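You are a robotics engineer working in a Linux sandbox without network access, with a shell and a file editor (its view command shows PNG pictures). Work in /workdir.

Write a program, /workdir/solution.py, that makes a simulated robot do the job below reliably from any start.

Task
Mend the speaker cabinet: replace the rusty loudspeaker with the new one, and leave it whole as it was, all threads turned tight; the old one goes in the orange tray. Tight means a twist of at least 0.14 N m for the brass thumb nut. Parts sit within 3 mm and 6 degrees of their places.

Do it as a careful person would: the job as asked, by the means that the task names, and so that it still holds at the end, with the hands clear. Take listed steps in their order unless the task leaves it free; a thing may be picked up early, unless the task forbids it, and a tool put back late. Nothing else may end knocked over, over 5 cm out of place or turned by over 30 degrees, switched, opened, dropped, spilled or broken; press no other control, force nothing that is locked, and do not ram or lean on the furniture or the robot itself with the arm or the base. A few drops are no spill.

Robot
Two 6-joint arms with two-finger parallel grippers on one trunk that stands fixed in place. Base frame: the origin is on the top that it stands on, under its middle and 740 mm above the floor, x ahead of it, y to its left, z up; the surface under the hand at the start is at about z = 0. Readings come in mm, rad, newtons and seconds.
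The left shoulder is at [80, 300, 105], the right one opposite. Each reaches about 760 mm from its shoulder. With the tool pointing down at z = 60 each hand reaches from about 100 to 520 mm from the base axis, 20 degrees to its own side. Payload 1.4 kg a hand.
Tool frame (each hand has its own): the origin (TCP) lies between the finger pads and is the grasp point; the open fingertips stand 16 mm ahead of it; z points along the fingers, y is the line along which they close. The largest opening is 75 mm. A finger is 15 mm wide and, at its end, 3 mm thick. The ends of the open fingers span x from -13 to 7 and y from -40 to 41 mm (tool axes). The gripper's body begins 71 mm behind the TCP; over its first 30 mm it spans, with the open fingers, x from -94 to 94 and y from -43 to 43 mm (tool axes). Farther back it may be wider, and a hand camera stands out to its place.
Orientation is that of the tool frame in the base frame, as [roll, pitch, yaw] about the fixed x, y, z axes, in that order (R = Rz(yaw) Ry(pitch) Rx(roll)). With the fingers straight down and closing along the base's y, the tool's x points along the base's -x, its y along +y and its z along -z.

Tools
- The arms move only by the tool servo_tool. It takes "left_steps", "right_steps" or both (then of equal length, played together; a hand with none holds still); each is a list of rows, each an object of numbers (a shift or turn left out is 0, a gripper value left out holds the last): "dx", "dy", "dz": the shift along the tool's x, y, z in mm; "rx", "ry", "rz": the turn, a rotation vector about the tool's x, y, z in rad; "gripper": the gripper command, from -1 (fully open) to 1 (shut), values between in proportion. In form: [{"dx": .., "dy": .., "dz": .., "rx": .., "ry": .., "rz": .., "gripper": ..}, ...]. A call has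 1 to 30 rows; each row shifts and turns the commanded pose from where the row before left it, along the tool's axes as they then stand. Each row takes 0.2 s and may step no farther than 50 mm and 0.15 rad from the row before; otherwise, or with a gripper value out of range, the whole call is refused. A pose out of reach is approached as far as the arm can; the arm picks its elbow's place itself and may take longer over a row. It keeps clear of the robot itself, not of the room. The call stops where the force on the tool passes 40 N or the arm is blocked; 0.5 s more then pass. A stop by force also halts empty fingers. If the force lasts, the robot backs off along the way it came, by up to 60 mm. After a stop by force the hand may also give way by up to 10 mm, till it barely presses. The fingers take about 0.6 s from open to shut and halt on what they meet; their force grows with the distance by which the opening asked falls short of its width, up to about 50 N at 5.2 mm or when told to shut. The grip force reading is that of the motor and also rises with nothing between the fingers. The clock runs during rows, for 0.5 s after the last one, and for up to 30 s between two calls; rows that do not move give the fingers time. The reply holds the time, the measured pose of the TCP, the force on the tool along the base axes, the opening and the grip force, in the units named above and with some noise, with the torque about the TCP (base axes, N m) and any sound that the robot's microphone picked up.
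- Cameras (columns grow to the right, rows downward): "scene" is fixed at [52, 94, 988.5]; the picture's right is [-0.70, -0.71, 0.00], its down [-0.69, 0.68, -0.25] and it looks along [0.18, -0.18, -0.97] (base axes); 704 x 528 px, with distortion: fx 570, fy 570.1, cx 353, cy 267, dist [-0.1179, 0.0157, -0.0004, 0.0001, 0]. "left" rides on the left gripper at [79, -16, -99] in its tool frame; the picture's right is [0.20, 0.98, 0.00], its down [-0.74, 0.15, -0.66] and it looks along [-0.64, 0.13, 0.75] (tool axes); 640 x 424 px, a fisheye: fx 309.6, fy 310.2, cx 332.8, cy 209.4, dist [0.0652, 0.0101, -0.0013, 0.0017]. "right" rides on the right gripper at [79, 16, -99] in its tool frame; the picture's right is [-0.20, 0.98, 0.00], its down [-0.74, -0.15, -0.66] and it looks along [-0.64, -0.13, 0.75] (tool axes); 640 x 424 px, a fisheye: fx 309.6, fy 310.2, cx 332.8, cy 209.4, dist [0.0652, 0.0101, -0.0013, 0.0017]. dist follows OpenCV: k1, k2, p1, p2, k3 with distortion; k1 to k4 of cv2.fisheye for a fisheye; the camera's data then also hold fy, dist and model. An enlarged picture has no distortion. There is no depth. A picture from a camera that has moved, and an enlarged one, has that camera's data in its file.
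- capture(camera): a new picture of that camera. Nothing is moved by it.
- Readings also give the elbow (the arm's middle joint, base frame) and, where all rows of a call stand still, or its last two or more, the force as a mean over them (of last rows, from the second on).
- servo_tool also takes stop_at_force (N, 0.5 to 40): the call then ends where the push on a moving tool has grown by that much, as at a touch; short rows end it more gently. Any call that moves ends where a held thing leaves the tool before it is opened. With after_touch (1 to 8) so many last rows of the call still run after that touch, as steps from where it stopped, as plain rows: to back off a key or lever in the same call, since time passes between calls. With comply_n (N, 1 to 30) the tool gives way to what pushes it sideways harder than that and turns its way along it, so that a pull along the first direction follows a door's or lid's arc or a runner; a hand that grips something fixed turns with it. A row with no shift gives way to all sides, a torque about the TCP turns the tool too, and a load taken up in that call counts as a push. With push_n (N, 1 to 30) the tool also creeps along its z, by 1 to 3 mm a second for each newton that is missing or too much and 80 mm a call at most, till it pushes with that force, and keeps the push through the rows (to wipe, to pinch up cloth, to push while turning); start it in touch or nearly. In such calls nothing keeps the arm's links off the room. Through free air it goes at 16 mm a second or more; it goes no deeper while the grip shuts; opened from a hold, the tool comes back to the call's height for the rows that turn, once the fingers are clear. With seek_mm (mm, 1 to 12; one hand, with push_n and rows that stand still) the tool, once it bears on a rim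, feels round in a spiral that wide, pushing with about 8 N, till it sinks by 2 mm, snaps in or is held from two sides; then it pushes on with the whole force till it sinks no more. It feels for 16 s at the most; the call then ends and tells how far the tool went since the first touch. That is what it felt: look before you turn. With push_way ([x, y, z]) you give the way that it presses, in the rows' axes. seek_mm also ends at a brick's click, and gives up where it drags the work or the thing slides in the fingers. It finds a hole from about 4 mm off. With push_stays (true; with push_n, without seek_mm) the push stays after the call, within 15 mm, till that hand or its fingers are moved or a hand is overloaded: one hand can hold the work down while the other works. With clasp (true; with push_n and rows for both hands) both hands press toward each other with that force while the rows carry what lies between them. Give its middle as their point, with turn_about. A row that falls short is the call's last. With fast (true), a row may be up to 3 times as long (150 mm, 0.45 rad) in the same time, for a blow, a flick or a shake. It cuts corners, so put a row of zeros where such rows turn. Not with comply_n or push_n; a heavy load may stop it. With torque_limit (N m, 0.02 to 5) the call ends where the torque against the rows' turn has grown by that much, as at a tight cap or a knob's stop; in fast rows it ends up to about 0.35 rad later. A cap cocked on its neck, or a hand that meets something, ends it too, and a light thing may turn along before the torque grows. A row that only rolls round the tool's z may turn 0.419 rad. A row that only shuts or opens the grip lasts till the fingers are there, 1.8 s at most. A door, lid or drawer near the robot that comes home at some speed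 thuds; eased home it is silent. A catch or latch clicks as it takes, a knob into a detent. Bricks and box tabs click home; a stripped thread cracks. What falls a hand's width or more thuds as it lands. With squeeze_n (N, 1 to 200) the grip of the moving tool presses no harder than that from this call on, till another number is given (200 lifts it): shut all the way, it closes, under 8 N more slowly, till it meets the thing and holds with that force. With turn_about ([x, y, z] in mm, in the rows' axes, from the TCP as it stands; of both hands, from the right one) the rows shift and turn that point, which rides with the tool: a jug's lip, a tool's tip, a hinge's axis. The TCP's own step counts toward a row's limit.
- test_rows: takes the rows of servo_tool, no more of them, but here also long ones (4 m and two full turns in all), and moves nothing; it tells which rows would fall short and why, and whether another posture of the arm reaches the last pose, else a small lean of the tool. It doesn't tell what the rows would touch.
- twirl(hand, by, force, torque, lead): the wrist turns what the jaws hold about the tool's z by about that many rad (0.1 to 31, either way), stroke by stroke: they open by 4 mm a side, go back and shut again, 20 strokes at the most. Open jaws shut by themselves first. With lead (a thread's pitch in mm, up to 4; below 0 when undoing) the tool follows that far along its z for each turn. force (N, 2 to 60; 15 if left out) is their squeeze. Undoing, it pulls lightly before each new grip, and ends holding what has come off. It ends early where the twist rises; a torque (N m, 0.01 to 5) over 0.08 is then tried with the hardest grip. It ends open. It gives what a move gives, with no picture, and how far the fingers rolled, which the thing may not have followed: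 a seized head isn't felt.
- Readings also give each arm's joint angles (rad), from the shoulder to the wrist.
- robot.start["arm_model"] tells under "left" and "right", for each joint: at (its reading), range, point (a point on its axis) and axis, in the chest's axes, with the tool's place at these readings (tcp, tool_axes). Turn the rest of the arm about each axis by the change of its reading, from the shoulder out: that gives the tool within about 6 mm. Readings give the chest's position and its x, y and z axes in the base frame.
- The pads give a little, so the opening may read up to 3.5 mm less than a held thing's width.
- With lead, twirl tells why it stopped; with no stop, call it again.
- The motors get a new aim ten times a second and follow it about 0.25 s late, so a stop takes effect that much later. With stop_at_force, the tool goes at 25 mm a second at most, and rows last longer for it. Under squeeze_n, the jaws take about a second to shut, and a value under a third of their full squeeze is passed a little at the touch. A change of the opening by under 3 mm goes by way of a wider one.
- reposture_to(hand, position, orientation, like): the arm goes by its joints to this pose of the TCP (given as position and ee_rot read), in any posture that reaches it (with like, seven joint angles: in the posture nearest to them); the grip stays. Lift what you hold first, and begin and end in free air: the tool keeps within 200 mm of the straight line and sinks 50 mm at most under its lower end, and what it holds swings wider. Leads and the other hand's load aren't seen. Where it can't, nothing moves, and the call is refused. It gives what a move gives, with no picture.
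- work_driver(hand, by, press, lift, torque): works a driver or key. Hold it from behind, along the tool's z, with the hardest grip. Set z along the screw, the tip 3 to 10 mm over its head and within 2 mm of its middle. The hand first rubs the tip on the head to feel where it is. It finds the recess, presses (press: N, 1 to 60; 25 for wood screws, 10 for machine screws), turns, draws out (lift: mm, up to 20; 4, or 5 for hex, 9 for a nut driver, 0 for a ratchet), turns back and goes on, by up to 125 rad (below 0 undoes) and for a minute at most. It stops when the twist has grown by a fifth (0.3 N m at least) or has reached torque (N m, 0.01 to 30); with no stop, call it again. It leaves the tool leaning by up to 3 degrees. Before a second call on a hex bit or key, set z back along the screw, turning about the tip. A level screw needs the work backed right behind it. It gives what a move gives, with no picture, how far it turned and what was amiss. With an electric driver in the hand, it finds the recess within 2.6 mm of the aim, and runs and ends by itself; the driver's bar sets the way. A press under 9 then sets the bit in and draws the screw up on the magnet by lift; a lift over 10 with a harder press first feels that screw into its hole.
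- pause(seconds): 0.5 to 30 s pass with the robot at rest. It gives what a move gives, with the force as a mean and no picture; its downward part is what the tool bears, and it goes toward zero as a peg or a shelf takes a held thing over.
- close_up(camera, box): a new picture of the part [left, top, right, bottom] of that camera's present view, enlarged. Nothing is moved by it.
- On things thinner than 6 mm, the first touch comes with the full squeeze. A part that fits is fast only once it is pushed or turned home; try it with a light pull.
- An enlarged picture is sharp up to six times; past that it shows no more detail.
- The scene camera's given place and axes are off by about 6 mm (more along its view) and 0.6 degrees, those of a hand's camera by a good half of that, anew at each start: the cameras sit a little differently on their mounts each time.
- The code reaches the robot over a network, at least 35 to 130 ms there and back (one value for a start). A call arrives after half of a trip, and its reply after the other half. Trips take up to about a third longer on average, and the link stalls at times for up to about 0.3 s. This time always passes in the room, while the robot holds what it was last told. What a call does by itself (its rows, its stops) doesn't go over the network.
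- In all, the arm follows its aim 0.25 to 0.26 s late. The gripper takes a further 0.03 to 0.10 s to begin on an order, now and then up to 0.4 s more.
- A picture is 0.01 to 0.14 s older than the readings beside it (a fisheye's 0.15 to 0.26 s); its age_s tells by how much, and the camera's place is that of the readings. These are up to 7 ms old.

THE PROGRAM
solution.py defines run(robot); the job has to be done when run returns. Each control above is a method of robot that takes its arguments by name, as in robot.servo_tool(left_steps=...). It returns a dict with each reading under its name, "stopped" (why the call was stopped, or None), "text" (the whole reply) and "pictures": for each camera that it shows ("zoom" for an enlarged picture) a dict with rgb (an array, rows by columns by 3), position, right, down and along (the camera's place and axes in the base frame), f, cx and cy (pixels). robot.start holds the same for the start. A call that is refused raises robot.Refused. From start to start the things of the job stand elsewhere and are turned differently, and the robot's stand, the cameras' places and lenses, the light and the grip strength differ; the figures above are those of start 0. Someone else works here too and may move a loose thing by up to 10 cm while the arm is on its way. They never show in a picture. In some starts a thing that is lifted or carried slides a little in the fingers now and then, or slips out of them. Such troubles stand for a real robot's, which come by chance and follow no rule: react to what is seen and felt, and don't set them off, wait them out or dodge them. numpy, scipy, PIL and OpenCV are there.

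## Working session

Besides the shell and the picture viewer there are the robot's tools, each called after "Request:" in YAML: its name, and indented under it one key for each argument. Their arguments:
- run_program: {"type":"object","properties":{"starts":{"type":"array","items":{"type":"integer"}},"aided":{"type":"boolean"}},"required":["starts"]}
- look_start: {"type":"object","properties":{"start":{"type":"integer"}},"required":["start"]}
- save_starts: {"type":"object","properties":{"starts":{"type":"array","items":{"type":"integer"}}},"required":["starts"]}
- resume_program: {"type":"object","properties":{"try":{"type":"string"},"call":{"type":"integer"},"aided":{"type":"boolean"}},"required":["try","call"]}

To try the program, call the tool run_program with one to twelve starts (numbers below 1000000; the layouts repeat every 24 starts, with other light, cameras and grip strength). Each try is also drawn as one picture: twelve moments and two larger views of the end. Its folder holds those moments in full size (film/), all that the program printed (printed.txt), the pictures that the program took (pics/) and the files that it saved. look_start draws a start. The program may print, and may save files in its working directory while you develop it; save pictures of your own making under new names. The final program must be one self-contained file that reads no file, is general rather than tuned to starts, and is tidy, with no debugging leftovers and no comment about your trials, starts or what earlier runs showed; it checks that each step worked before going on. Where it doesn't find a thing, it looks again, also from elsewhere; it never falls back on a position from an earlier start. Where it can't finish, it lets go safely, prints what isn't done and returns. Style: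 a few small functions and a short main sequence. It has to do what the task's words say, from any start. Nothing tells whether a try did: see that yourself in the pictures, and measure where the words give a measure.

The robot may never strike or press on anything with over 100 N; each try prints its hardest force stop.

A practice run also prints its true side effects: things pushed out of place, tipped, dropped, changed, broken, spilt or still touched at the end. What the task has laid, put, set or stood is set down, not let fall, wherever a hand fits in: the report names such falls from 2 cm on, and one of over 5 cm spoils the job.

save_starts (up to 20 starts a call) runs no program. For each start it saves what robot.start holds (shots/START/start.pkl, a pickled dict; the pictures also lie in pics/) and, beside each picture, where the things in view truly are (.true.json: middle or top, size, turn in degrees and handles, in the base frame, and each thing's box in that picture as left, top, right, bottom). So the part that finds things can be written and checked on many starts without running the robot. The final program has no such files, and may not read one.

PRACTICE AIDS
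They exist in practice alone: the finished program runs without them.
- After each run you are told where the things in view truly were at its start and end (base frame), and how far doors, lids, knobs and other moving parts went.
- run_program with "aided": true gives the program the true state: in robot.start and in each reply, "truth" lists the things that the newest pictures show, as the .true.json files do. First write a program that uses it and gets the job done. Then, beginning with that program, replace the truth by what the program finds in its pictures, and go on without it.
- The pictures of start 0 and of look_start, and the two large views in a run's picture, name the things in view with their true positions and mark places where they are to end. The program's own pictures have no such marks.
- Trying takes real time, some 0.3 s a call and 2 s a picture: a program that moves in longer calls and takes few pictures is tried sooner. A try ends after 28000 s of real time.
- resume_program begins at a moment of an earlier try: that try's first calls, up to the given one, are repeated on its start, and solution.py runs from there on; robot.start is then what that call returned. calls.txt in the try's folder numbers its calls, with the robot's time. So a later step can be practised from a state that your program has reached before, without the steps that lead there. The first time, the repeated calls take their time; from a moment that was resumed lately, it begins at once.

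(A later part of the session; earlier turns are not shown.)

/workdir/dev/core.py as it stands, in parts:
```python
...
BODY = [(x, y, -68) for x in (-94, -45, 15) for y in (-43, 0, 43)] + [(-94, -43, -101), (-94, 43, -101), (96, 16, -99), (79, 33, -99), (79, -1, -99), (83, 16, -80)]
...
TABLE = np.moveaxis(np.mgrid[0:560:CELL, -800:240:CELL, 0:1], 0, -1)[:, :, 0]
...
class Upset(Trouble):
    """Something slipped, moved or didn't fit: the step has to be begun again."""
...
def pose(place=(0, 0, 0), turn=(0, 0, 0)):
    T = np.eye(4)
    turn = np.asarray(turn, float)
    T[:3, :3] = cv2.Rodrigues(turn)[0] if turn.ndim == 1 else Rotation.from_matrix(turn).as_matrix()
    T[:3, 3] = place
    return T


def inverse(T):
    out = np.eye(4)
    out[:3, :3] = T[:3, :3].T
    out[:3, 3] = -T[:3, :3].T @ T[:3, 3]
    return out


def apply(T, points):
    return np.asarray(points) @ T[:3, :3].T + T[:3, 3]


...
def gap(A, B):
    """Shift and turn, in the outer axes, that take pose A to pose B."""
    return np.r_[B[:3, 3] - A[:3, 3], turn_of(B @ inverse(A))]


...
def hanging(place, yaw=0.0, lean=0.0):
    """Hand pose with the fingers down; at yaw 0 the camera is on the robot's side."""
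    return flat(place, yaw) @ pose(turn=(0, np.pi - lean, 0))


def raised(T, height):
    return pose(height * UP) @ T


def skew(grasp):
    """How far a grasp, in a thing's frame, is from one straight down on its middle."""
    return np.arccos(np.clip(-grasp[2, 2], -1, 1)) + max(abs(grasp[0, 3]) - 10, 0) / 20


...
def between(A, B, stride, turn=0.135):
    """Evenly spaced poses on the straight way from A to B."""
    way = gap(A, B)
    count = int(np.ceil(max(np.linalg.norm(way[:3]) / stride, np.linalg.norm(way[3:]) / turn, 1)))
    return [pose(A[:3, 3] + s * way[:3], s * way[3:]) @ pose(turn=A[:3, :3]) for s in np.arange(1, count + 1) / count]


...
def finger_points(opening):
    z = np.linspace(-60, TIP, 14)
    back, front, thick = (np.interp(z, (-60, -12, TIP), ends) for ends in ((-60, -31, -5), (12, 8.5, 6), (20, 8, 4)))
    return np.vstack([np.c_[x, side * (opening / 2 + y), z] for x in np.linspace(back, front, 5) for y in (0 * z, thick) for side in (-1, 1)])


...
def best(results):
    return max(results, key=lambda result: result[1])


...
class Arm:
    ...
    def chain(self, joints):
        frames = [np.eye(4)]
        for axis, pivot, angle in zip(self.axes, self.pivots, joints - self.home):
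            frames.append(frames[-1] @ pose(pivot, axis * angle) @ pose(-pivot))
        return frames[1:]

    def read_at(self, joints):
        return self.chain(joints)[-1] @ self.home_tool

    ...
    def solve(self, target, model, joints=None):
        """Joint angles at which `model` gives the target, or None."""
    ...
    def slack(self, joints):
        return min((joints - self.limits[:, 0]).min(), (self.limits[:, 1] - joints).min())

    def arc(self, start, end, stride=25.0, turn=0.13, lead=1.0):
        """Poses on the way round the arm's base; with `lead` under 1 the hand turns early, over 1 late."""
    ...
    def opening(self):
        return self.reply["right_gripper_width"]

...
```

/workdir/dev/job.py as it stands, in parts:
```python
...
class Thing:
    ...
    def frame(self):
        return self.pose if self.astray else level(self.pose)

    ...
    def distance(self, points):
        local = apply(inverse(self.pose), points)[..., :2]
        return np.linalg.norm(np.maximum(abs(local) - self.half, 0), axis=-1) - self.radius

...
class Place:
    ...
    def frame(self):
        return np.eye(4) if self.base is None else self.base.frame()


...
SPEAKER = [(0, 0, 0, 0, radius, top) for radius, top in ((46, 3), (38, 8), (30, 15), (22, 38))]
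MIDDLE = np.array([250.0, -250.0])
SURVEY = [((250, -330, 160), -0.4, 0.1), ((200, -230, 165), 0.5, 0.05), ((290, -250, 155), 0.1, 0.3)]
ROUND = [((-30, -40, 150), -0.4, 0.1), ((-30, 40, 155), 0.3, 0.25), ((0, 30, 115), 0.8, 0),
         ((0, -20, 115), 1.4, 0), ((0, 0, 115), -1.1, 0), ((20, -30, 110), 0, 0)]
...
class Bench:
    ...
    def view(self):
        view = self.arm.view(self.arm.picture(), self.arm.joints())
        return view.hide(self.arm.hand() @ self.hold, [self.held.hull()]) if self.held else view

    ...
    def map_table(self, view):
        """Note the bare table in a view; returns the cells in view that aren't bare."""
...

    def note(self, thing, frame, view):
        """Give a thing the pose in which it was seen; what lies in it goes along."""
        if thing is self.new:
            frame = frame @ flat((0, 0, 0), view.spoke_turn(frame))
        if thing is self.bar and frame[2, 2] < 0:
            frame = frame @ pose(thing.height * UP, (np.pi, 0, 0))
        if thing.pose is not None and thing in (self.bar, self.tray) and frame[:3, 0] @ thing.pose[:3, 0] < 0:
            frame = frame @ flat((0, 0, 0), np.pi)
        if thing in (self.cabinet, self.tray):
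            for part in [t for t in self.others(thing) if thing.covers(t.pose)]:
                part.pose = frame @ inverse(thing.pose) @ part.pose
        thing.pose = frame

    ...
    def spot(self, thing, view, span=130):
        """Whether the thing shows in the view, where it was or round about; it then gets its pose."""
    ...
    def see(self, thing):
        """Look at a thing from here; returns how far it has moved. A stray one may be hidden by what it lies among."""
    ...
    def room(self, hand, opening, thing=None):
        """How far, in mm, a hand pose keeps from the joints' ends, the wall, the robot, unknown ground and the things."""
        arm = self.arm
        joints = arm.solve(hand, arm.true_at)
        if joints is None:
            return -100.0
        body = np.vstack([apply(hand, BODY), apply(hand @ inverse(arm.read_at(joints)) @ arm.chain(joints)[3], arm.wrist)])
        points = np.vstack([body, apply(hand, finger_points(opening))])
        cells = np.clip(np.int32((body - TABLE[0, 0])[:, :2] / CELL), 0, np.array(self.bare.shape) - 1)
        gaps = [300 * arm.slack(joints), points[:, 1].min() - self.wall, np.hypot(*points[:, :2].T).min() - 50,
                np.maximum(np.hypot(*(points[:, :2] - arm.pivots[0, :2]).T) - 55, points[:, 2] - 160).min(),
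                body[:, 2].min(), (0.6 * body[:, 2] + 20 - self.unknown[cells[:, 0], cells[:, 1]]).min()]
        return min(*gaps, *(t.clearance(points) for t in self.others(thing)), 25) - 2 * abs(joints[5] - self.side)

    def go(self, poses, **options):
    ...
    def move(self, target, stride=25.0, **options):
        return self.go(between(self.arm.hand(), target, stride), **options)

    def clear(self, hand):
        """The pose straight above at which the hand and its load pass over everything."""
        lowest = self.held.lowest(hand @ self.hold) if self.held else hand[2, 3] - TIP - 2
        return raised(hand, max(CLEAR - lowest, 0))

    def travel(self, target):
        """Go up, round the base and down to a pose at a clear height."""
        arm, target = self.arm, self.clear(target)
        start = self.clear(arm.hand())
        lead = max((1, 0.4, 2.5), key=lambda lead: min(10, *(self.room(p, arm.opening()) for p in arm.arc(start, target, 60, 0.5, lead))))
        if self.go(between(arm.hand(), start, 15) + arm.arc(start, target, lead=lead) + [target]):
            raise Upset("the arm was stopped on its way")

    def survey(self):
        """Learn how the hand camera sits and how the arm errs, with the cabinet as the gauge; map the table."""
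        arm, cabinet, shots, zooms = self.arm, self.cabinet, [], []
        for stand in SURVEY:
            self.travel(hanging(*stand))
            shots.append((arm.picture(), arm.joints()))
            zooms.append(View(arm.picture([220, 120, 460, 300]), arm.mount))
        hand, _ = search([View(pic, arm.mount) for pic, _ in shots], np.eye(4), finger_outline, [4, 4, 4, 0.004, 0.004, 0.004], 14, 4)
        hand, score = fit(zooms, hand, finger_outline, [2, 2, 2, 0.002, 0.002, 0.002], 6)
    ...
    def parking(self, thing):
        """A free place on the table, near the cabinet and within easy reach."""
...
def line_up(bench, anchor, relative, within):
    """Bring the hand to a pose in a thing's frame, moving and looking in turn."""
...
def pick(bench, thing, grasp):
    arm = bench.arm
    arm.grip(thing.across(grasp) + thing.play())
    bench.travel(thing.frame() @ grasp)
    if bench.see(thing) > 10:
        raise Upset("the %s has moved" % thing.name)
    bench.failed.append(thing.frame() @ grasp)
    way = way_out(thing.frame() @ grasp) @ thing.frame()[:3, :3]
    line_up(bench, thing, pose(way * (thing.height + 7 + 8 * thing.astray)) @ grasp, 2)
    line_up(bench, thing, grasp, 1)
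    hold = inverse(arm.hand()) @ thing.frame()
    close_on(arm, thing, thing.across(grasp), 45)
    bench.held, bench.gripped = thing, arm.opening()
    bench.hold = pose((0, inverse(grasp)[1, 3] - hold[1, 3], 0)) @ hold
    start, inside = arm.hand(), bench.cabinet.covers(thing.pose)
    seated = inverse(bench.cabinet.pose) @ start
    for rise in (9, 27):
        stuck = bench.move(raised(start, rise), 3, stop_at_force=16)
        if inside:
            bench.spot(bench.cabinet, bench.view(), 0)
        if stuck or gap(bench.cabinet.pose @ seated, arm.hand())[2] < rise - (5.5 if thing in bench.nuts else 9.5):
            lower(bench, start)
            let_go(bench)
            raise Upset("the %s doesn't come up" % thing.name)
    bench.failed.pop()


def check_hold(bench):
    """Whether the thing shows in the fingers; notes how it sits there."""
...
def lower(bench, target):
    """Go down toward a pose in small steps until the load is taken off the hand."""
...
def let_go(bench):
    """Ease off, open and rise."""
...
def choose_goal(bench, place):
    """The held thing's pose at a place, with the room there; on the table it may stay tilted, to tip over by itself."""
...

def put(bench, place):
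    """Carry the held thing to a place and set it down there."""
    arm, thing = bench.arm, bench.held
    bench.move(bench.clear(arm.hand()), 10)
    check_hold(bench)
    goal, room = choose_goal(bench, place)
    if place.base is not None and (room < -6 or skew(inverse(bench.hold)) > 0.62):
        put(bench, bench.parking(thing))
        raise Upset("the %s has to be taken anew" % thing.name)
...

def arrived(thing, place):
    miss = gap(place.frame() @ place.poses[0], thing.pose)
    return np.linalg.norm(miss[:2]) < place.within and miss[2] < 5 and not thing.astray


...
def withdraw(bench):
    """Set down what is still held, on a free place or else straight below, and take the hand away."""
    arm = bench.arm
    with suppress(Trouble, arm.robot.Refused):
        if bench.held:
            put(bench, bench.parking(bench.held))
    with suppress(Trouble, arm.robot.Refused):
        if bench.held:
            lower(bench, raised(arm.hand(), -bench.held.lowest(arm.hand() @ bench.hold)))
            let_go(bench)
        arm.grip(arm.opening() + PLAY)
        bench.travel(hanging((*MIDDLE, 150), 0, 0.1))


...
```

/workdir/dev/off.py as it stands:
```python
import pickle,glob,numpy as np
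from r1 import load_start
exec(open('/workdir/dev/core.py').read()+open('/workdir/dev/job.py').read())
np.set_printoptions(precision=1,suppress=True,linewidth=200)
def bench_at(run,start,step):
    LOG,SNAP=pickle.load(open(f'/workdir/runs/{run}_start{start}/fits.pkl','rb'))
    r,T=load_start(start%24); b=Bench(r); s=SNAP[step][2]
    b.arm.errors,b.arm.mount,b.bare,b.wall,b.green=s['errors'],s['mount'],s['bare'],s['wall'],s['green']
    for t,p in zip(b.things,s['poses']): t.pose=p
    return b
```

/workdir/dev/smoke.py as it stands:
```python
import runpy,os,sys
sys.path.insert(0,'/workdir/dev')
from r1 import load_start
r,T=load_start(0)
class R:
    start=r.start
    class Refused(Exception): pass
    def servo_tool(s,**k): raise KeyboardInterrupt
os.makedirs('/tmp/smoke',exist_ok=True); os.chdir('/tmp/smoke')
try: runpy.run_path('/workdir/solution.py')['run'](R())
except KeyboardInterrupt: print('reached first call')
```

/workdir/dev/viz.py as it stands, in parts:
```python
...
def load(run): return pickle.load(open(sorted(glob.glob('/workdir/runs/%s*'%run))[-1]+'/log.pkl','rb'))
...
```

```bash
cd /workdir; python3 - <<'E'
import pickle,glob
f=glob.glob('shots/*/start.pkl')[0]
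s=pickle.load(open(f,'rb'))
import pprint
pprint.pprint(s['arm_model']['right'])
print([ (f.split('/')[1], pickle.load(open(f,'rb'))['pictures']['scene']['position']) for f in sorted(glob.glob('shots/*/start.pkl'))[:6]])
E
```

```text
{'at': [0.00454, 0.43337, 0.0, 1.27112, 1.43972, 1.56643, 0.00698],
 'axis': [[0.0, 0.0, 1.0],
          [-0.0046, 1.0, 0.0],
          [0.0, 0.0, 0.0],
          [-0.0046, 1.0, 0.0],
          [-0.0046, 1.0, 0.0],
          [-1.0, -0.0046, 0.0026],
          [-0.0026, 0.0043, -1.0]],
 'point': [[60.0, -300.0, -40.9],
           [80.0, -299.9, 0.0],
           [80.0, -299.9, 0.0],
           [190.9, -299.4, 239.6],
           [441.7, -298.2, 266.4],
           [481.0, -298.1, 192.3],
           [441.4, -298.1, 157.1]],
 'range': [[-2.58309, 3.01942],
           [-1.53589, 2.05949],
           [0.0, 0.0],
           [0.03491, 3.05433],
           [-1.53589, 1.53589],
           [0.03491, 3.10669],
           [-2.05949, 2.05949]],
 'slides': [False, False, False, False, False, False, False],
 'tcp': [397.0, -297.4, 26.3],
 'tool_axes': [[-1.0, 0.0023, 0.0026],
               [0.0023, 1.0, 0.0043],
               [-0.0026, 0.0043, -1.0]]}
[('0', array([ 52. ,  94. , 988.5])), ('1', array([-83.4, 259. , 975.5])), ('10', array([-127.6,  505. ,  732.8])), ('11', array([-135.5, -504.8, 1365.8])), ('12', array([-134.5,  422.1,  828.3])), ('13', array([ 30.8, 444.9, 836.2]))]
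```

```bash
cd /workdir; for s in 14 23 27 30 39 5; do echo "== $s"; grep -n -B2 "forearm leant\|upper arm leant" runs/031_start$s/trace.txt | cut -c1-150 | head -14; done; ls runs/031_start23; head -5 runs/031_start23/calls.txt
```

```text
== 14
317- 614.4  434    askew [434] ['[178. -82.  13.] 24 0.64', '[170. -82.  23.] 92 0.63'] cpu 1.1
318- 614.4  435    askew [435] ['[171. -82.  22.] 91 0.63', '[191. -77.  17.] 91 0.59'] cpu 1.1
319: 614.4  436     * ['the right forearm leant on something, up to 39 N', 'hardest press of base, trunk or arm so far: 33 N', 'stopped in row 6 (righ
--
434- 735.3  523  > pick nut [ -0.   -6.2  -1.3 -90. ]
435- 735.3  524   * ['hardest press of base, trunk or arm so far: 33 N'] [0.6, 0.0, -1.1]
436: 753.1  525    * ['the right upper arm leant on something, up to 25 N', 'hardest press of base, trunk or arm so far: 33 N', 'stopped in row 5 (rig
--
442- 755.7  527   * ['hardest press of base, trunk or arm so far: 33 N'] [0.6, -0.2, -1.2]
443- 757.1  527   > hunt nut
444: 757.1  528     * ['the right forearm leant on something, up to 28 N', 'hardest press of base, trunk or arm so far: 33 N'] [0.7, 1.1, 1.1]
--
456- 766.5  534  > pick nut [  -2.4   -5.7   -1.3 -112.5]
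457- 766.5  535   * ['hardest press of base, trunk or arm so far: 33 N'] [-0.2, 0.4, -0.1]
== 23
314- 579.0  438  < choose_grasp nut Place[ 192.  -128.     0.   -83.7] = [  2.4  -5.7  -1.3 -67.5] skew 2.40 hand z [ 0.65  0.19 -0.73] y [-0.28  0.96
315- 579.0  438  > pick nut [  2.4  -5.7  -1.3 -67.5]
316: 597.5  440    * ['the right forearm leant on something, up to 94 N', 'hardest press of base, trunk or arm so far: 94 N', 'stopped in row 8 (right
--
319- 599.8  440  < parking nut = Place[ 192.  -128.     0.   -83.7] 
320- 599.8  440  > find nut
321: 599.8  441   * ['the right forearm leant on something, up to 38 N', 'hardest press of base, trunk or arm so far: 94 N'] [1.9, 2.1, -0.3]
322: 600.6  442   * ['the right forearm leant on something, up to 4 N', 'hardest press of base, trunk or arm so far: 94 N'] [0.3, 1.7, 0.2]
--
335- 607.0  449  > pick nut [ 6.2  0.  -1.3  0. ]
336- 607.0  450   * ['hardest press of base, trunk or arm so far: 94 N'] [-0.6, -0.3, -0.4]
337: 626.3  451    * ['the right forearm leant on something, up to 93 N', 'hardest press of base, trunk or arm so far: 94 N', 'stopped in row 14 (righ
--
341- 629.6  451  > find nut
== 27
214- 402.2  320  < choose_grasp nut Place[ 124.  -120.     0.   -86.3] = [ 6.2  0.  -1.3  0. ] skew 2.39 hand z [ 0.68  0.   -0.73] y [-0.    1.    0.
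215- 402.2  320  > pick nut [ 6.2  0.  -1.3  0. ]
216: 420.2  322    * ['the right forearm leant on something, up to 63 N', 'hardest press of base, trunk or arm so far: 61 N', 'stopped in row 8 (right
--
222- 423.2  324   * ['hardest press of base, trunk or arm so far: 61 N'] [-0.4, -1.7, -1.3]
223- 424.5  324   > hunt nut
224: 424.5  325     * ['the right forearm leant on something, up to 20 N', 'hardest press of base, trunk or arm so far: 61 N'] [-2.6, 0.8, -0.5]
--
235- 432.7  331  > pick nut [ 4.4  4.4 -1.3 45. ]
236- 432.7  332   * ['hardest press of base, trunk or arm so far: 61 N'] [0.7, -0.6, 0.3]
237: 452.3  333    * ['the right forearm leant on something, up to 91 N', 'hardest press of base, trunk or arm so far: 90 N', 'stopped in row 7 (right
--
240- 454.3  333  < parking nut = Place[ 124.  -132.     0.   -86.2] 
241- 454.3  333  > find nut
== 30
119- 276.4  197   < check_hold =  [0.72, 0.25, 0.24, 0.69, 0.71, 0.69, 0.11, 0.71, 0.7] [-0.33  6.42 11.79] tilt [ -0.11 -57.28]
120- 276.4  197   < choose_goal Place[ 112.  -128.     0.   -81.4] =  [ 112.  -128.    10.9   36.7] tilt 0.99 room 22
121: 276.4  198    * ['the right upper arm leant on something, up to 37 N', 'stopped in row 20 (right hand): the arm was blocked (upper arm on somethi
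--
126- 282.7  200   < check_hold =  [0.56, 0.56, 0.56, 0.15, 0.57, 0.18, 0.55, 0.57, 0.13] [ 0.54  6.4  15.01] tilt [  0.18 -57.28]
127- 282.7  200   < choose_goal Place[ 112.  -128.     0.   -81.8] =  [ 112.  -128.    10.8   -8.7] tilt 0.99 room 22
128: 282.7  201    * ['the right upper arm leant on something, up to 43 N', 'hardest press of base, trunk or arm so far: 39 N', 'stopped in row 3 (rig
--
131- 284.5  201  < parking nut = Place[ 112.  -128.     0.   -81.8] 
132- 284.5  201  > put Place[ 112.  -128.     0.   -81.8]
133: 284.5  202   * ['the right upper arm leant on something, up to 7 N', 'hardest press of base, trunk or arm so far: 39 N'] [-1.4, 2.8, -2.8]
134- 285.3  203   < check_hold =  [0.61, 0.61, 0.23, 0.6, 0.59, 0.59, 0.18, 0.58, 0.61] [ 0.55  6.36 15.12] tilt [ -0.01 -57.28]
135- 285.3  203   < choose_goal Place[ 112.  -128.     0.   -81.8] =  [ 112.  -128.    10.7   38.8] tilt 0.99 room 21
136: 285.3  204    * ['the right upper arm leant on something, up to 35 N', 'hardest press of base, trunk or arm so far: 39 N', 'stopped in row 3 (rig
== 39
426- 841.3  580   > hunt nut
427- 843.3  581    < travel [ 160.8 -259.7  111.5 -129.7] = None [ 0.13 -0.8   0.64] 
428: 843.3  583     * ['the right forearm leant on something, up to 20 N'] [4.0, -3.9, -0.9]
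--
436- 846.0  587  < choose_grasp nut Place[ 120.  -124.     0.  -119.4] = [ 4.7 -0.  -2.4 -0. ] skew 2.60 hand z [ 0.52 -0.01 -0.85] y [ 0.    1.   -0.
437- 846.0  587  > pick nut [ 4.7 -0.  -2.4 -0. ]
438: 846.0  588   * ['the right forearm leant on something, up to 25 N'] [7.6, -2.0, 1.5]
439: 861.5  589    * ['the right forearm leant on something, up to 31 N', 'stopped in row 4 (right hand): the arm was blocked (forearm on something ou
--
442- 862.8  589  < parking nut = Place[ 116.  -128.     0.  -119.2] 
443- 862.8  589  > find nut
444: 862.8  590   * ['the right forearm leant on something, up to 8 N'] [1.7, 3.3, -0.1]
445: 863.5  591   * ['the right forearm leant on something, up to 4 N'] [-0.4, -0.1, -0.7]
--
== 5
261- 536.5  337    < spot cabinet  0 =  [0.89, 0.89, 0.85, 0.85] [ 366.6 -397.7   -0.   -77. ] true [365.0, -400.0, 36.0] -77.0 tilt 0
262- 536.5  338   < line_up nut [ -2.2   5.4 -30.  -67.5] 2 = None [-0.51  1.13 -2.03 -0.01 -0.31  0.09]
263: 536.5  339    * ['the right forearm leant on something, up to 7 N'] [1.0, 4.9, 12.3]
264- 538.6  340    < spot cabinet  0 =  [0.89, 0.89, 0.79, 0.36] [ 366.9 -399.    -3.8  -77.3] true [365.0, -400.0, 36.0] -77.0 tilt 0
265: 538.6  342    * ['the right forearm leant on something, up to 5 N', "stopped in row 3 (right hand): the force on the tool changed by as much as w
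calls.txt
film
film.png
fits.pkl
pics
printed.txt
solution.py
trace.txt
1 2.4 s servo_tool
2 2.5 s capture
3 2.6 s close_up
4 5.1 s servo_tool
5 5.2 s capture
```

View /workdir/runs/031_start23/film.png

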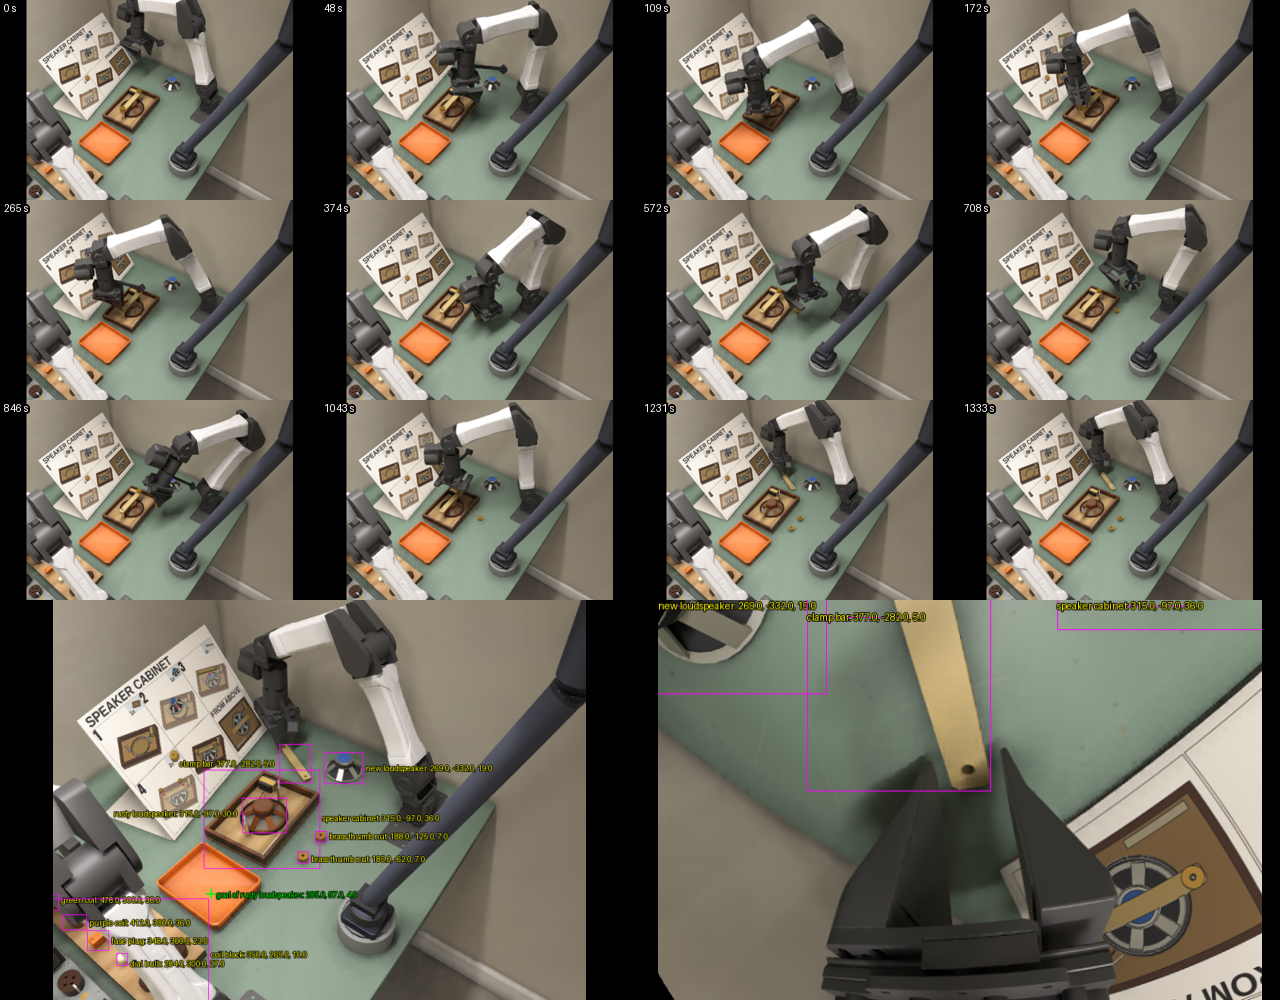

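```bash
cd /workdir; grep -v "hardest press of base, trunk or arm so far: [0-9]* N'\] \[" runs/031_start23/trace.txt | sed -n 300,345p | cut -c1-230; cat runs/031_start23/printed.txt | tail -20 | cut -c1-200
```

```text
 565.5  426   < travel [ 194.6 -128.7   18.   -15.7] = None [ 1.71  0.28 -1.56] 
 565.5  428   < check_hold =  [1.0] [-1.6  -0.03 19.07] tilt [-5.31 -0.15]
 565.5  429   * ['stopped in row 5 (right hand): the held thing left the tool; the commanded pose is now the measured one'] [0.5, 0.1, -1.0]
 568.8  429  ! put the thumb nut slipped out of the fingers
 568.8  429  < parking nut = Place[ 192.  -128.     0.   -83.7] 
 568.8  429  > find nut
 571.8  431   > hunt nut
 576.8  432    < travel [ 190.8 -190.6  111.5 -150.2] = None [-1.67 -1.03  1.68] 
 579.0  434    < travel [ 160.8 -145.6  111.5 -150.2] = None [ 1.45  1.26 -0.84] 
 579.0  435    askew [433, 435] ['[ 228. -156.    9.] 177 0.90', '[ 235. -155.   -3.] 51 0.86'] cpu 8.0
 579.0  436    askew [436] ['[ 226. -155.   12.] 180 0.96', '[ 226. -155.   12.] 180 0.96'] cpu 1.4
 579.0  437    askew [437] ['[ 293. -108.   22.] 75 0.49', '[ 293. -108.   23.] 75 0.49'] cpu 1.3
 579.0  438    askew [438] ['[ 287. -110.   27.] 77 0.52', '[ 257. -134.   51.] 98 0.52'] cpu 1.3
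 579.0  438   < hunt nut = True [ 226.1 -155.3   12.   128.6] tilt 180 astray True true [225.0, -153.0, 7.0] -101.0 tilt 180
 579.0  438  < choose_grasp nut Place[ 192.  -128.     0.   -83.7] = [  2.4  -5.7  -1.3 -67.5] skew 2.40 hand z [ 0.65  0.19 -0.73] y [-0.28  0.96 -0.  ] room 6
 579.0  438  > pick nut [  2.4  -5.7  -1.3 -67.5]
 597.5  440    * ['the right forearm leant on something, up to 94 N', 'hardest press of base, trunk or arm so far: 94 N', 'stopped in row 8 (right hand): the arm was blocked (forearm on something outside); the commanded pose is no
 599.8  440   ! travel the arm was stopped on its way
 599.8  440  ! pick the arm was stopped on its way
 599.8  440  < parking nut = Place[ 192.  -128.     0.   -83.7] 
 599.8  440  > find nut
 602.0  442   > hunt nut
 605.2  443    < travel [ 249.9 -210.   111.5 -136.6] = None [ 0.   -1.5  -0.81] 
 605.2  444    < spot cabinet  0 =  [0.73, 0.72] [ 313.3 -100.    -0.2  -83.7] true [315.0, -97.0, 36.0] -85.0 tilt 0
 607.0  445    < travel [ 219.9 -255.   111.5 -136.6] = None [-1.26  0.22  0.59] 
 607.0  446    askew [444, 446] ['[ 224. -157.   13.] 177 0.97', '[ 224. -157.   13.] 177 0.97'] cpu 8.7
 607.0  447    askew [447] ['[ 224. -155.   12.] 180 0.99', '[ 224. -155.   -5.] 0 0.79'] cpu 1.3
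 607.0  448    askew [448] ['[ 283. -111.   30.] 98 0.67', '[ 281. -116.   30.] 98 0.56'] cpu 1.3
 607.0  449    askew [449] ['[ 289. -152.   39.] 58 0.63', '[ 290. -150.   37.] 63 0.57'] cpu 1.1
 607.0  449   < hunt nut = True [ 224.3 -155.    12.4 -180. ] tilt 180 astray True true [225.0, -153.0, 7.0] -101.0 tilt 180
 607.0  449  < choose_grasp nut Place[ 192.  -128.     0.   -83.7] = [ 6.2  0.  -1.3  0. ] skew 2.39 hand z [ 0.68 -0.   -0.73] y [ 0.  1. -0.] room 7
 607.0  449  > pick nut [ 6.2  0.  -1.3  0. ]
 626.3  451    * ['the right forearm leant on something, up to 93 N', 'hardest press of base, trunk or arm so far: 94 N', 'stopped in row 14 (right hand): the arm was blocked (forearm on something outside); the commanded pose is n
 629.6  451   ! travel the arm was stopped on its way
 629.6  451  ! pick the arm was stopped on its way
 629.6  451  < parking nut = Place[ 192.  -124.     0.   -83.7] 
 629.6  451  > find nut
 631.7  453   > hunt nut
 636.2  454    < travel [ 229.9 -200.5  111.5  147.9] = None [-0.38 -0.71 -0.78] 
 636.2  455    < spot cabinet  0 =  [0.83, 0.83] [313.2 -98.8  -0.1 -83.7] true [315.0, -97.0, 36.0] -85.0 tilt 0
 639.0  456    < travel [ 199.9 -155.5  111.5  147.9] = None [-0.41  0.71 -0.08] 
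 639.0  457    askew [455, 457] ['[ 225. -156.   12.] 178 0.95', '[ 225. -156.   12.] 178 0.95'] cpu 7.2
 639.0  458    askew [458] ['[ 225. -155.   13.] 179 0.99', '[ 224. -155.   13.] 179 0.97'] cpu 1.1
 639.0  459    askew [459] ['[ 224. -155.    0.] 0 0.00', '[ 224. -155.   12.] 0 0.00'] cpu 0.6
 639.0  460    askew [460] ['[ 256. -119.   68.] 110 0.54', '[ 253. -104.   60.] 70 0.53'] cpu 1.0
 639.0  460   < hunt nut = True [ 224.6 -155.3   12.7  -25.7] tilt 179 astray True true [225.0, -153.0, 7.0] -101.0 tilt 180
```

```bash
cd /workdir/dev; cat logs.py | head -40; cat > o18.py <<'E'
from off import *
import re,sys
def elbow(arm,h):
    q=arm.solve(h,arm.true_at)
    if q is None: return None,None
    ch=arm.chain(q); return apply(ch[1],arm.pivots[2]),q
for run,starts in (('031',[14,23,27,30,39,5]),('030',range(100,112))):
  for s in starts:
    LOG,SNAP=pickle.load(open(f'/workdir/runs/{run}_start{s}/fits.pkl','rb'))
    try: b=bench_at(run,s,1)
    except Exception as e: print(s,e); continue
    seen={l['id']:l['hand'] for l in LOG}
    E=[(elbow(b.arm,h),i) for i,h in seen.items()]
    E=[(e,q,i) for (e,q),i in E if e is not None]
    E.sort(key=lambda t:t[0][1])
    print(run,s,'wall',b.wall,'cab',b.cabinet.pose[:2,3],[(i,e.round().tolist()) for e,q,i in E[:3]], 'minx',min(e[0] for e,q,i in E).round())
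E
python3 o18.py
```

```text
from off import *
import os,json,cv2
class Run:
    def __init__(s,d):
        s.d=d; s.LOG,s.SNAP=pickle.load(open(d+'/fits.pkl','rb'))
        s.FILES=sorted(glob.glob(d+'/pics/*.png'),key=lambda f:int(os.path.basename(f).split('_')[0]))[3:]
        s.CALLS=[int(l.split()[0]) for l in open(d+'/calls.txt') if 'capture' in l or 'close_up' in l]; s.last=(None,None)
    def pic(s,i):
        if s.last[0]==i: return s.last[1]
        f=s.FILES[s.CALLS.index(i)]; j=json.load(open(f[:-4]+'.json')); p={k:(np.array(v) if isinstance(v,list) else v) for k,v in j.items()}
        p['rgb']=cv2.imread(f)[:,:,::-1].copy(); s.last=(i,p); return p
    def view(s,l): return View(s.pic(l['id']),l['camera']).hide(l['hand'],hand_hulls(l['opening']))
031 14 wall -444.0 cab [ 241.  -102.9] [(210, [35.0, -380.0, 348.0]), (211, [35.0, -380.0, 348.0]), (212, [35.0, -380.0, 348.0])] minx -53.0
031 23 wall -440.0 cab [313.2 -98.9] [(514, [32.0, -403.0, 337.0]), (525, [34.0, -394.0, 341.0]), (463, [10.0, -387.0, 340.0])] minx -22.0
031 27 wall -440.0 cab [ 246.7 -112.2] [(345, [52.0, -385.0, 347.0]), (204, [47.0, -378.0, 350.0]), (347, [53.0, -372.0, 352.0])] minx -25.0
031 30 wall -440.0 cab [ 235.2 -110.8] [(230, [48.0, -408.0, 336.0]), (235, [48.0, -408.0, 336.0]), (224, [47.0, -408.0, 336.0])] minx -35.0
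031 39 wall -444.0 cab [ 253.6 -156.6] [(663, [13.0, -399.0, 335.0]), (660, [13.0, -399.0, 335.0]), (669, [12.0, -399.0, 335.0])] minx -93.0
031 5 wall -696.0 cab [ 365.2 -399.4] [(836, [110.0, -363.0, 362.0]), (838, [110.0, -363.0, 362.0]), (834, [107.0, -359.0, 363.0])] minx -46.0
030 100 wall -440.0 cab [ 410.1 -122.2] [(35, [-7.0, -369.0, 342.0]), (5, [8.0, -330.0, 357.0]), (8, [12.0, -313.0, 360.0])] minx -20.0
030 101 wall -696.0 cab [ 364.2 -399.7] [(710, [181.0, -366.0, 342.0]), (704, [180.0, -365.0, 342.0]), (721, [180.0, -365.0, 342.0])] minx -1.0
030 102 wall -440.0 cab [ 235.8 -111.9] [(500, [42.0, -349.0, 359.0]), (512, [51.0, -332.0, 364.0]), (503, [51.0, -332.0, 364.0])] minx 18.0
030 103 wall -692.0 cab [ 254.  -363.1] [(451, [111.0, -374.0, 360.0]), (449, [111.0, -374.0, 360.0]), (447, [109.0, -372.0, 360.0])] minx -35.0
030 104 wall -640.0 cab [ 385.9 -306.4] [(480, [179.0, -360.0, 344.0]), (478, [178.0, -360.0, 344.0]), (374, [178.0, -360.0, 344.0])] minx -2.0
030 105 wall -676.0 cab [ 313.7 -351. ] [(27, [165.0, -394.0, 340.0]), (406, [164.0, -393.0, 341.0]), (413, [176.0, -390.0, 337.0])] minx 11.0
030 106 wall -692.0 cab [ 321.  -362.9] [(673, [168.0, -387.0, 341.0]), (671, [167.0, -387.0, 341.0]), (675, [168.0, -387.0, 341.0])] minx 14.0
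030 107 wall -640.0 cab [ 366.5 -338.3] [(486, [182.0, -372.0, 339.0]), (391, [182.0, -372.0, 339.0]), (484, [179.0, -371.0, 341.0])] minx 1.0
030 108 wall -688.0 cab [ 280.2 -358.6] [(435, [153.0, -397.0, 343.0]), (437, [153.0, -397.0, 343.0]), (445, [152.0, -396.0, 344.0])] minx -11.0
030 109 wall -640.0 cab [ 310.3 -299.6] [(446, [137.0, -368.0, 356.0]), (452, [137.0, -367.0, 356.0]), (454, [137.0, -367.0, 356.0])] minx 7.0
030 110 wall -444.0 cab [ 240.7 -103.3] [(528, [45.0, -347.0, 360.0]), (546, [53.0, -327.0, 365.0]), (5, [8.0, -326.0, 357.0])] minx 3.0
030 111 wall -444.0 cab [ 253.9 -155.4] [(749, [21.0, -334.0, 359.0]), (751, [22.0, -334.0, 360.0]), (793, [23.0, -333.0, 360.0])] minx 2.0
```

```bash
cd /workdir/dev; cp core.py core_v6.py; cp job.py job_v6.py; python3 - <<'E'
s=open('job.py').read()
old=s[s.index("        body = np.vstack([apply(hand, BODY), apply(hand @ inverse(arm.read_at"):s.index("        points = np.vstack([body, apply(hand, finger_points(opening))])")]
new="""        links = [hand @ inverse(arm.read_at(joints)) @ link for link in arm.chain(joints)]
        body = np.vstack([apply(hand, BODY), apply(links[3], arm.wrist)])
"""
s=s.replace(old,new)
s=s.replace("""        gaps = [300 * arm.slack(joints), points[:, 1].min() - self.wall, np.hypot(*points[:, :2].T).min() - 50,
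""","""        elbow = apply(arm.chain(joints)[1], arm.pivots[2])
        gaps = [300 * arm.slack(joints), min(points[:, 1].min(), elbow[1] - 64) - self.wall, np.hypot(*points[:, :2].T).min() - 50,
""")
s=s.replace("""        links = [hand @ inverse(arm.read_at(joints)) @ link for link in arm.chain(joints)]
        body = np.vstack([apply(hand, BODY), apply(links[3], arm.wrist)])
""","""        links = arm.chain(joints)
        body = np.vstack([apply(hand, BODY), apply(hand @ inverse(arm.read_at(joints)) @ links[3], arm.wrist)])
""").replace("apply(arm.chain(joints)[1], arm.pivots[2])","apply(links[1], arm.pivots[2])")
s=s.replace("""    bench.travel(thing.frame() @ grasp)
    if bench.see(thing) > 10:
        raise Upset("the %s has moved" % thing.name)
    bench.failed.append(thing.frame() @ grasp)
""","""    bench.failed.append(thing.frame() @ grasp)
    bench.travel(thing.frame() @ grasp)
    if bench.see(thing) > 10:
        raise Upset("the %s has moved" % thing.name)
""")
open('job.py','w').write(s)
E
cat > o19.py <<'E'
from off import *
rng=np.random.default_rng(0)
b=bench_at('031',23,1); arm=b.arm
def el(h):
    q=arm.solve(h,arm.true_at)
    if q is None: return None
    return apply(arm.chain(q)[1],arm.pivots[2])
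P=[]
while len(P)<120:
    be=rng.uniform(-0.6,1.5); r=rng.uniform(150,380); at=arm.pivots[0,:2]+r*np.array([np.cos(be),np.sin(be)])
    h=hanging((*at,rng.uniform(100,150)),be+rng.uniform(-1.6,1.6),rng.choice([0,0.1,0.3,0.55,0.75,-0.4]))
    if b.room(h,40)>-4: P.append(h)
print('ends',min(el(h)[1] for h in P))
W=[]
for k in range(300):
    a,c=(P[i] for i in rng.choice(len(P),2,replace=False))
    lead=max((1,0.4,2.5),key=lambda lead:min(10,*(b.room(p,40) for p in arm.arc(a,c,60,0.5,lead))))
    E=[el(p) for p in arm.arc(a,c,40,0.3,lead)]
    W.append((min(e[1] for e in E if e is not None), min(b.room(p,40) for p in arm.arc(a,c,40,0.3,lead))))
W=np.array(W); print(np.sort(W[:,0])[:12]); print(np.sort(W[:,1])[:30])
E
python3 o19.py
```

```text
ends -378.8114359310873
[-415.4 -389.7 -378.8 -376.8 -374.1 -373.8 -373.8 -373.8 -373.8 -373.5 -369.8 -368.6]
[-40.  -31.1 -26.7 -26.5 -20.3 -17.5 -14.4 -12.9 -12.5  -9.7  -5.7  -4.9  -4.3  -4.2  -3.9  -3.9  -3.9  -3.9  -3.8  -3.6  -3.6  -3.6  -3.6  -3.   -1.3  -1.3  -1.3  -1.   -0.9  -0.4]
```

```bash
cd /workdir/dev; python3 - <<'E'
s=open('job.py').read()
a=s.index("    def travel(self, target):"); b=s.index("    def survey(self):")
s=s[:a]+'''    def route(self, start, end):
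        """The roomiest way round the base, and the least room on it."""
        def least(lead):
            return min(10, *(self.room(hand, self.arm.opening()) for hand in self.arm.arc(start, end, 60, 0.5, lead)))

        lead, room = best((lead, least(lead)) for lead in (1, 0.4, 2.5))
        return self.arm.arc(start, end, lead=lead), room

    def travel(self, target):
        """Go up, round the base and down to a pose at a clear height; by the table's middle if that is roomier."""
        hand, target, middle = self.arm.hand(), self.clear(target), self.clear(REST)
        way, room = self.route(self.clear(hand), target)
        if room < -5:
            (first, before), (second, after) = self.route(self.clear(hand), middle), self.route(middle, target)
            way = first + second if min(before, after) > room + 4 else way
        if self.go(between(hand, self.clear(hand), 15) + way + [target]):
            raise Upset("the arm was stopped on its way")

'''+s[b:]
s=s.replace("MIDDLE = np.array([250.0, -250.0])\n","MIDDLE = np.array([250.0, -250.0])\nREST = hanging((*MIDDLE, 150), 0, 0.1)\n")
s=s.replace("bench.travel(hanging((*MIDDLE, 150), 0, 0.1))","bench.travel(REST)")
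open('job.py','w').write(s)
s=open('o19.py').read()
s=s[:s.index("    lead=max")]+'''    way,room=b.route(a,c)
    if room<-5:
        (f,r1),(g,r2)=b.route(a,REST),b.route(REST,c)
        if min(r1,r2)>room+4: way=f+g
    E=[el(p) for p in way]
    W.append((min(e[1] for e in E if e is not None), min(b.room(p,40) for p in way)))
W=np.array(W); print(np.sort(W[:,0])[:12]); print(np.sort(W[:,1])[:30])
'''
open('o19.py','w').write(s)
E
time python3 o19.py; python3 o9.py 2>&1 | tail -30
```

```text
ends -378.8114359310873
[-378.8 -378.8 -376.8 -375.4 -374.3 -373.9 -373.8 -373.8 -373.8 -373.8 -373.4 -371.3]
[-13.3 -12.5 -12.4  -9.7  -5.   -4.3  -4.2  -3.9  -3.9  -3.9  -3.9  -3.8  -3.6  -3.6  -3.6  -3.6  -3.6  -3.1  -3.   -3.   -1.3  -1.3  -1.3  -1.   -1.   -0.8  -0.3  -0.2   0.5   0.8]
7 thu 6/0.00 13 24 | thu -7/0.00 13 24 | cla -66/0.00 13 23 | rus -66/0.00 23 24 | new 62/0.00 23 23 | cla -38/0.00 23 13 | thu 13/0.00 24 13 | thu 2/0.00 24 13 2
5 thu -1/0.00 13 21 | thu -5/0.00 13 22 | cla -58/0.00 13 24 | rus -58/0.00 23 24 | new 65/0.00 22 23 | cla -32/0.00 24 13 | thu -64/0.00 19 13 | thu -33/0.00 22 13 3
22 thu 9/0.00 13 19 | thu -4/0.00 13 23 | cla 92/0.00 12 23 | rus 92/0.00 22 24 | new 93/0.00 22 17 | cla 47/0.00 23 12 | thu -6/0.00 19 13 | thu -56/0.00 23 13 3
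2 thu 12/0.00 13 24 | thu 3/0.00 13 24 | cla -80/0.00 13 24 | rus -80/0.00 22 24 | new 90/0.00 22 22 | cla 14/0.00 24 13 | thu 25/0.00 24 13 | thu -9/0.00 24 13 2
18 thu 6/0.00 13 21 | thu 3/0.00 13 19 | cla 60/0.00 13 22 | rus 60/0.00 23 24 | new -15/0.00 24 23 | cla 0/0.00 22 13 | thu 42/0.00 21 13 | thu 56/0.00 19 13 2
17 thu -6/0.00 13 23 | thu -3/0.00 13 24 | cla -83/0.00 13 24 | rus -83/0.00 22 24 | new 31/0.00 23 18 | cla -18/0.00 24 13 | thu -48/0.00 23 13 | thu 12/0.00 24 13 3
12 thu -2/0.00 13 22 | thu 3/0.00 13 24 | cla -77/0.00 13 24 | rus -77/0.00 22 24 | new 29/0.00 24 18 | cla 13/0.00 24 13 | thu -33/0.00 22 13 | thu -8/0.00 24 13 2
10 thu -1/0.00 13 22 | thu 1/0.00 13 24 | cla -78/0.00 13 24 | rus -78/0.00 22 24 | new 67/0.00 22 18 | cla -28/0.00 24 13 | thu -51/0.00 22 13 | thu 16/0.00 24 13 2
1 thu -2/0.00 13 22 | thu 0/0.00 13 21 | cla -79/0.00 13 23 | rus -79/0.00 22 24 | new 12/0.20 24 20 | cla 48/0.00 23 13 | thu -54/0.00 22 13 | thu -109/0.00 21 13 2
9 thu -16/0.00 13 21 | thu -13/0.00 13 24 | cla -70/0.00 13 24 | rus -70/0.00 22 24 | new 103/0.00 21 17 | cla -17/0.00 24 13 | thu -64/0.00 21 13 | thu -31/0.00 24 13 2
8 thu 6/0.00 13 18 | thu 4/0.00 13 21 | cla 84/0.00 13 24 | rus 84/0.00 22 24 | new 50/0.00 23 18 | cla 20/0.00 24 13 | thu 79/0.00 20 13 | thu -83/0.00 21 13 2
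6 thu -2/0.00 13 18 | thu -3/0.00 13 22 | cla 51/0.00 14 22 | rus 29/0.20 22 16 | new -8/0.00 24 17 | cla 78/0.00 22 14 | thu 25/0.00 18 13 | thu -69/0.00 22 13 3
4 thu -34/0.00 12 21 | thu 3/0.00 13 22 | cla 62/0.00 13 23 | rus 62/0.20 22 24 | new -39/0.00 23 22 | cla -4/0.00 23 13 | thu 47/0.00 21 12 | thu 78/0.00 22 13 3
3 thu -4/0.00 13 22 | thu -7/0.00 13 22 | cla 48/0.00 14 22 | rus 48/0.20 23 22 | new 6/0.00 24 23 | cla 81/0.00 22 14 | thu 24/0.00 22 13 | thu -72/0.00 22 13 3
23 thu 5/0.00 13 22 | thu 1/0.00 13 21 | cla 58/0.00 13 21 | rus 59/0.20 23 17 | new 0/0.00 24 23 | cla 30/0.00 21 13 | thu 39/0.00 22 13 | thu 119/0.00 21 13 3
20 thu -8/0.00 13 21 | thu -8/0.00 13 23 | cla 69/0.00 13 23 | rus 69/0.00 22 23 | new 58/0.00 23 17 | cla 10/0.00 23 13 | thu 77/0.00 19 13 | thu 41/0.00 23 13 2
19 thu 2/0.00 13 23 | thu 10/0.00 13 24 | cla 84/0.00 13 23 | rus 84/0.00 22 24 | new -8/0.00 24 22 | cla 29/0.00 23 13 | thu 9/0.00 23 13 | thu 3/0.00 24 13 2
16 thu 0/0.00 13 24 | thu 0/0.00 13 23 | cla 54/0.00 14 24 | rus 54/0.20 23 24 | new 7/0.00 24 17 | cla 29/0.00 24 14 | thu 25/0.00 24 13 | thu -17/0.00 23 13 3
15 thu 0/0.00 13 22 | thu -8/0.00 13 24 | cla 27/0.00 14 24 | rus 27/0.20 24 24 | new 46/0.00 14 19 | cla 9/0.00 24 14 | thu 19/0.00 22 13 | thu 8/0.00 24 13 3
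13 thu 6/0.00 13 24 | thu -11/0.00 13 24 | cla -92/0.00 12 24 | rus -92/0.00 22 24 | new 30/0.00 23 22 | cla 28/0.00 24 12 | thu 2/0.00 24 13 | thu -25/0.00 24 13 2
11 thu 8/0.00 13 18 | thu 7/0.00 13 20 | cla 86/0.00 12 24 | rus 86/0.00 22 24 | new 77/0.00 22 18 | cla 23/0.00 24 12 | thu 109/0.00 18 13 | thu 68/0.00 20 13 2
real	0m43.672s
user	0m43.766s
sys	0m0.080s
```

```bash
cd /workdir/dev; python3 - <<'E'
s=open('job.py').read()
a=s.index("def put(bench, place):"); b=s.index("def arrived(thing, place):")
s=s[:a]+'''def carry(bench, place):
    """Take the held thing to over a place and see that it can go there; returns its goal in the place's frame."""
    thing = bench.held
    bench.move(bench.clear(bench.arm.hand()), 10)
    check_hold(bench)
    goal, room = choose_goal(bench, place)
    if place.base is None:
        thing.pose = place.poses[0]
        if room > -6:
            bench.travel(goal @ inverse(bench.hold))
        if room <= -6 or (bench.map_table(bench.view()) & (thing.distance(TABLE) < 10)).sum() > 12:
            bench.shun(thing)
            raise Upset("the place for the %s isn't free" % thing.name)
    elif room <= -6 or skew(inverse(bench.hold)) > 0.62:
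        put(bench, bench.parking(thing))
        raise Upset("the %s has to be taken anew" % thing.name)
    else:
        bench.travel(place.frame() @ goal @ inverse(bench.hold))
        if bench.see(place.base) > 10:
            bench.travel(place.frame() @ goal @ inverse(bench.hold))
    return goal


def put(bench, place):
    """Set the held thing down at a place; where it stays too high, lift it and try a little to the side."""
    arm, thing, goal = bench.arm, bench.held, carry(bench, place)
    for x, y in [(0, 0), (0, 0), (1.2, 0), (-1.2, 0), (0, 1.2), (0, -1.2)]:
        if not check_hold(bench) and place.base is not None:
            raise Upset("the %s doesn't show in the fingers" % thing.name)
        relative = pose((x, y, 0)) @ goal @ inverse(bench.hold)
        if place.base is None:
            bench.move(raised(relative, place.entry + 6), 15, stop_at_force=18)
        else:
            line_up(bench, place.base, raised(relative, max(place.entry, 76 - goal[2, 3]) + 3), 2)
            line_up(bench, place.base, raised(relative, place.entry), place.aim)
        lower(bench, place.frame() @ relative)
        if place.base is not None:
            bench.spot(place.base, bench.view(), 0)
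        if gap(place.frame() @ relative, arm.hand())[2] < min(place.within, 6):
            return let_go(bench)
        bench.move(raised(arm.hand(), place.entry + 3), 5)
        if place.base is None:
            bench.shun(thing)
            break
    raise Upset("the %s doesn't go into its place" % thing.name)


'''+s[b:]
s=s.replace('''    def note(self, thing, frame, view):''','''    def shun(self, thing):
        """Strike the table round a thing's pose from the free places."""
        self.bare &= thing.distance(TABLE) > 20

    def note(self, thing, frame, view):''')
open('job.py','w').write(s)
E
./mk core.py job.py hook.py; python3 smoke.py
```

```text
reached first call
```

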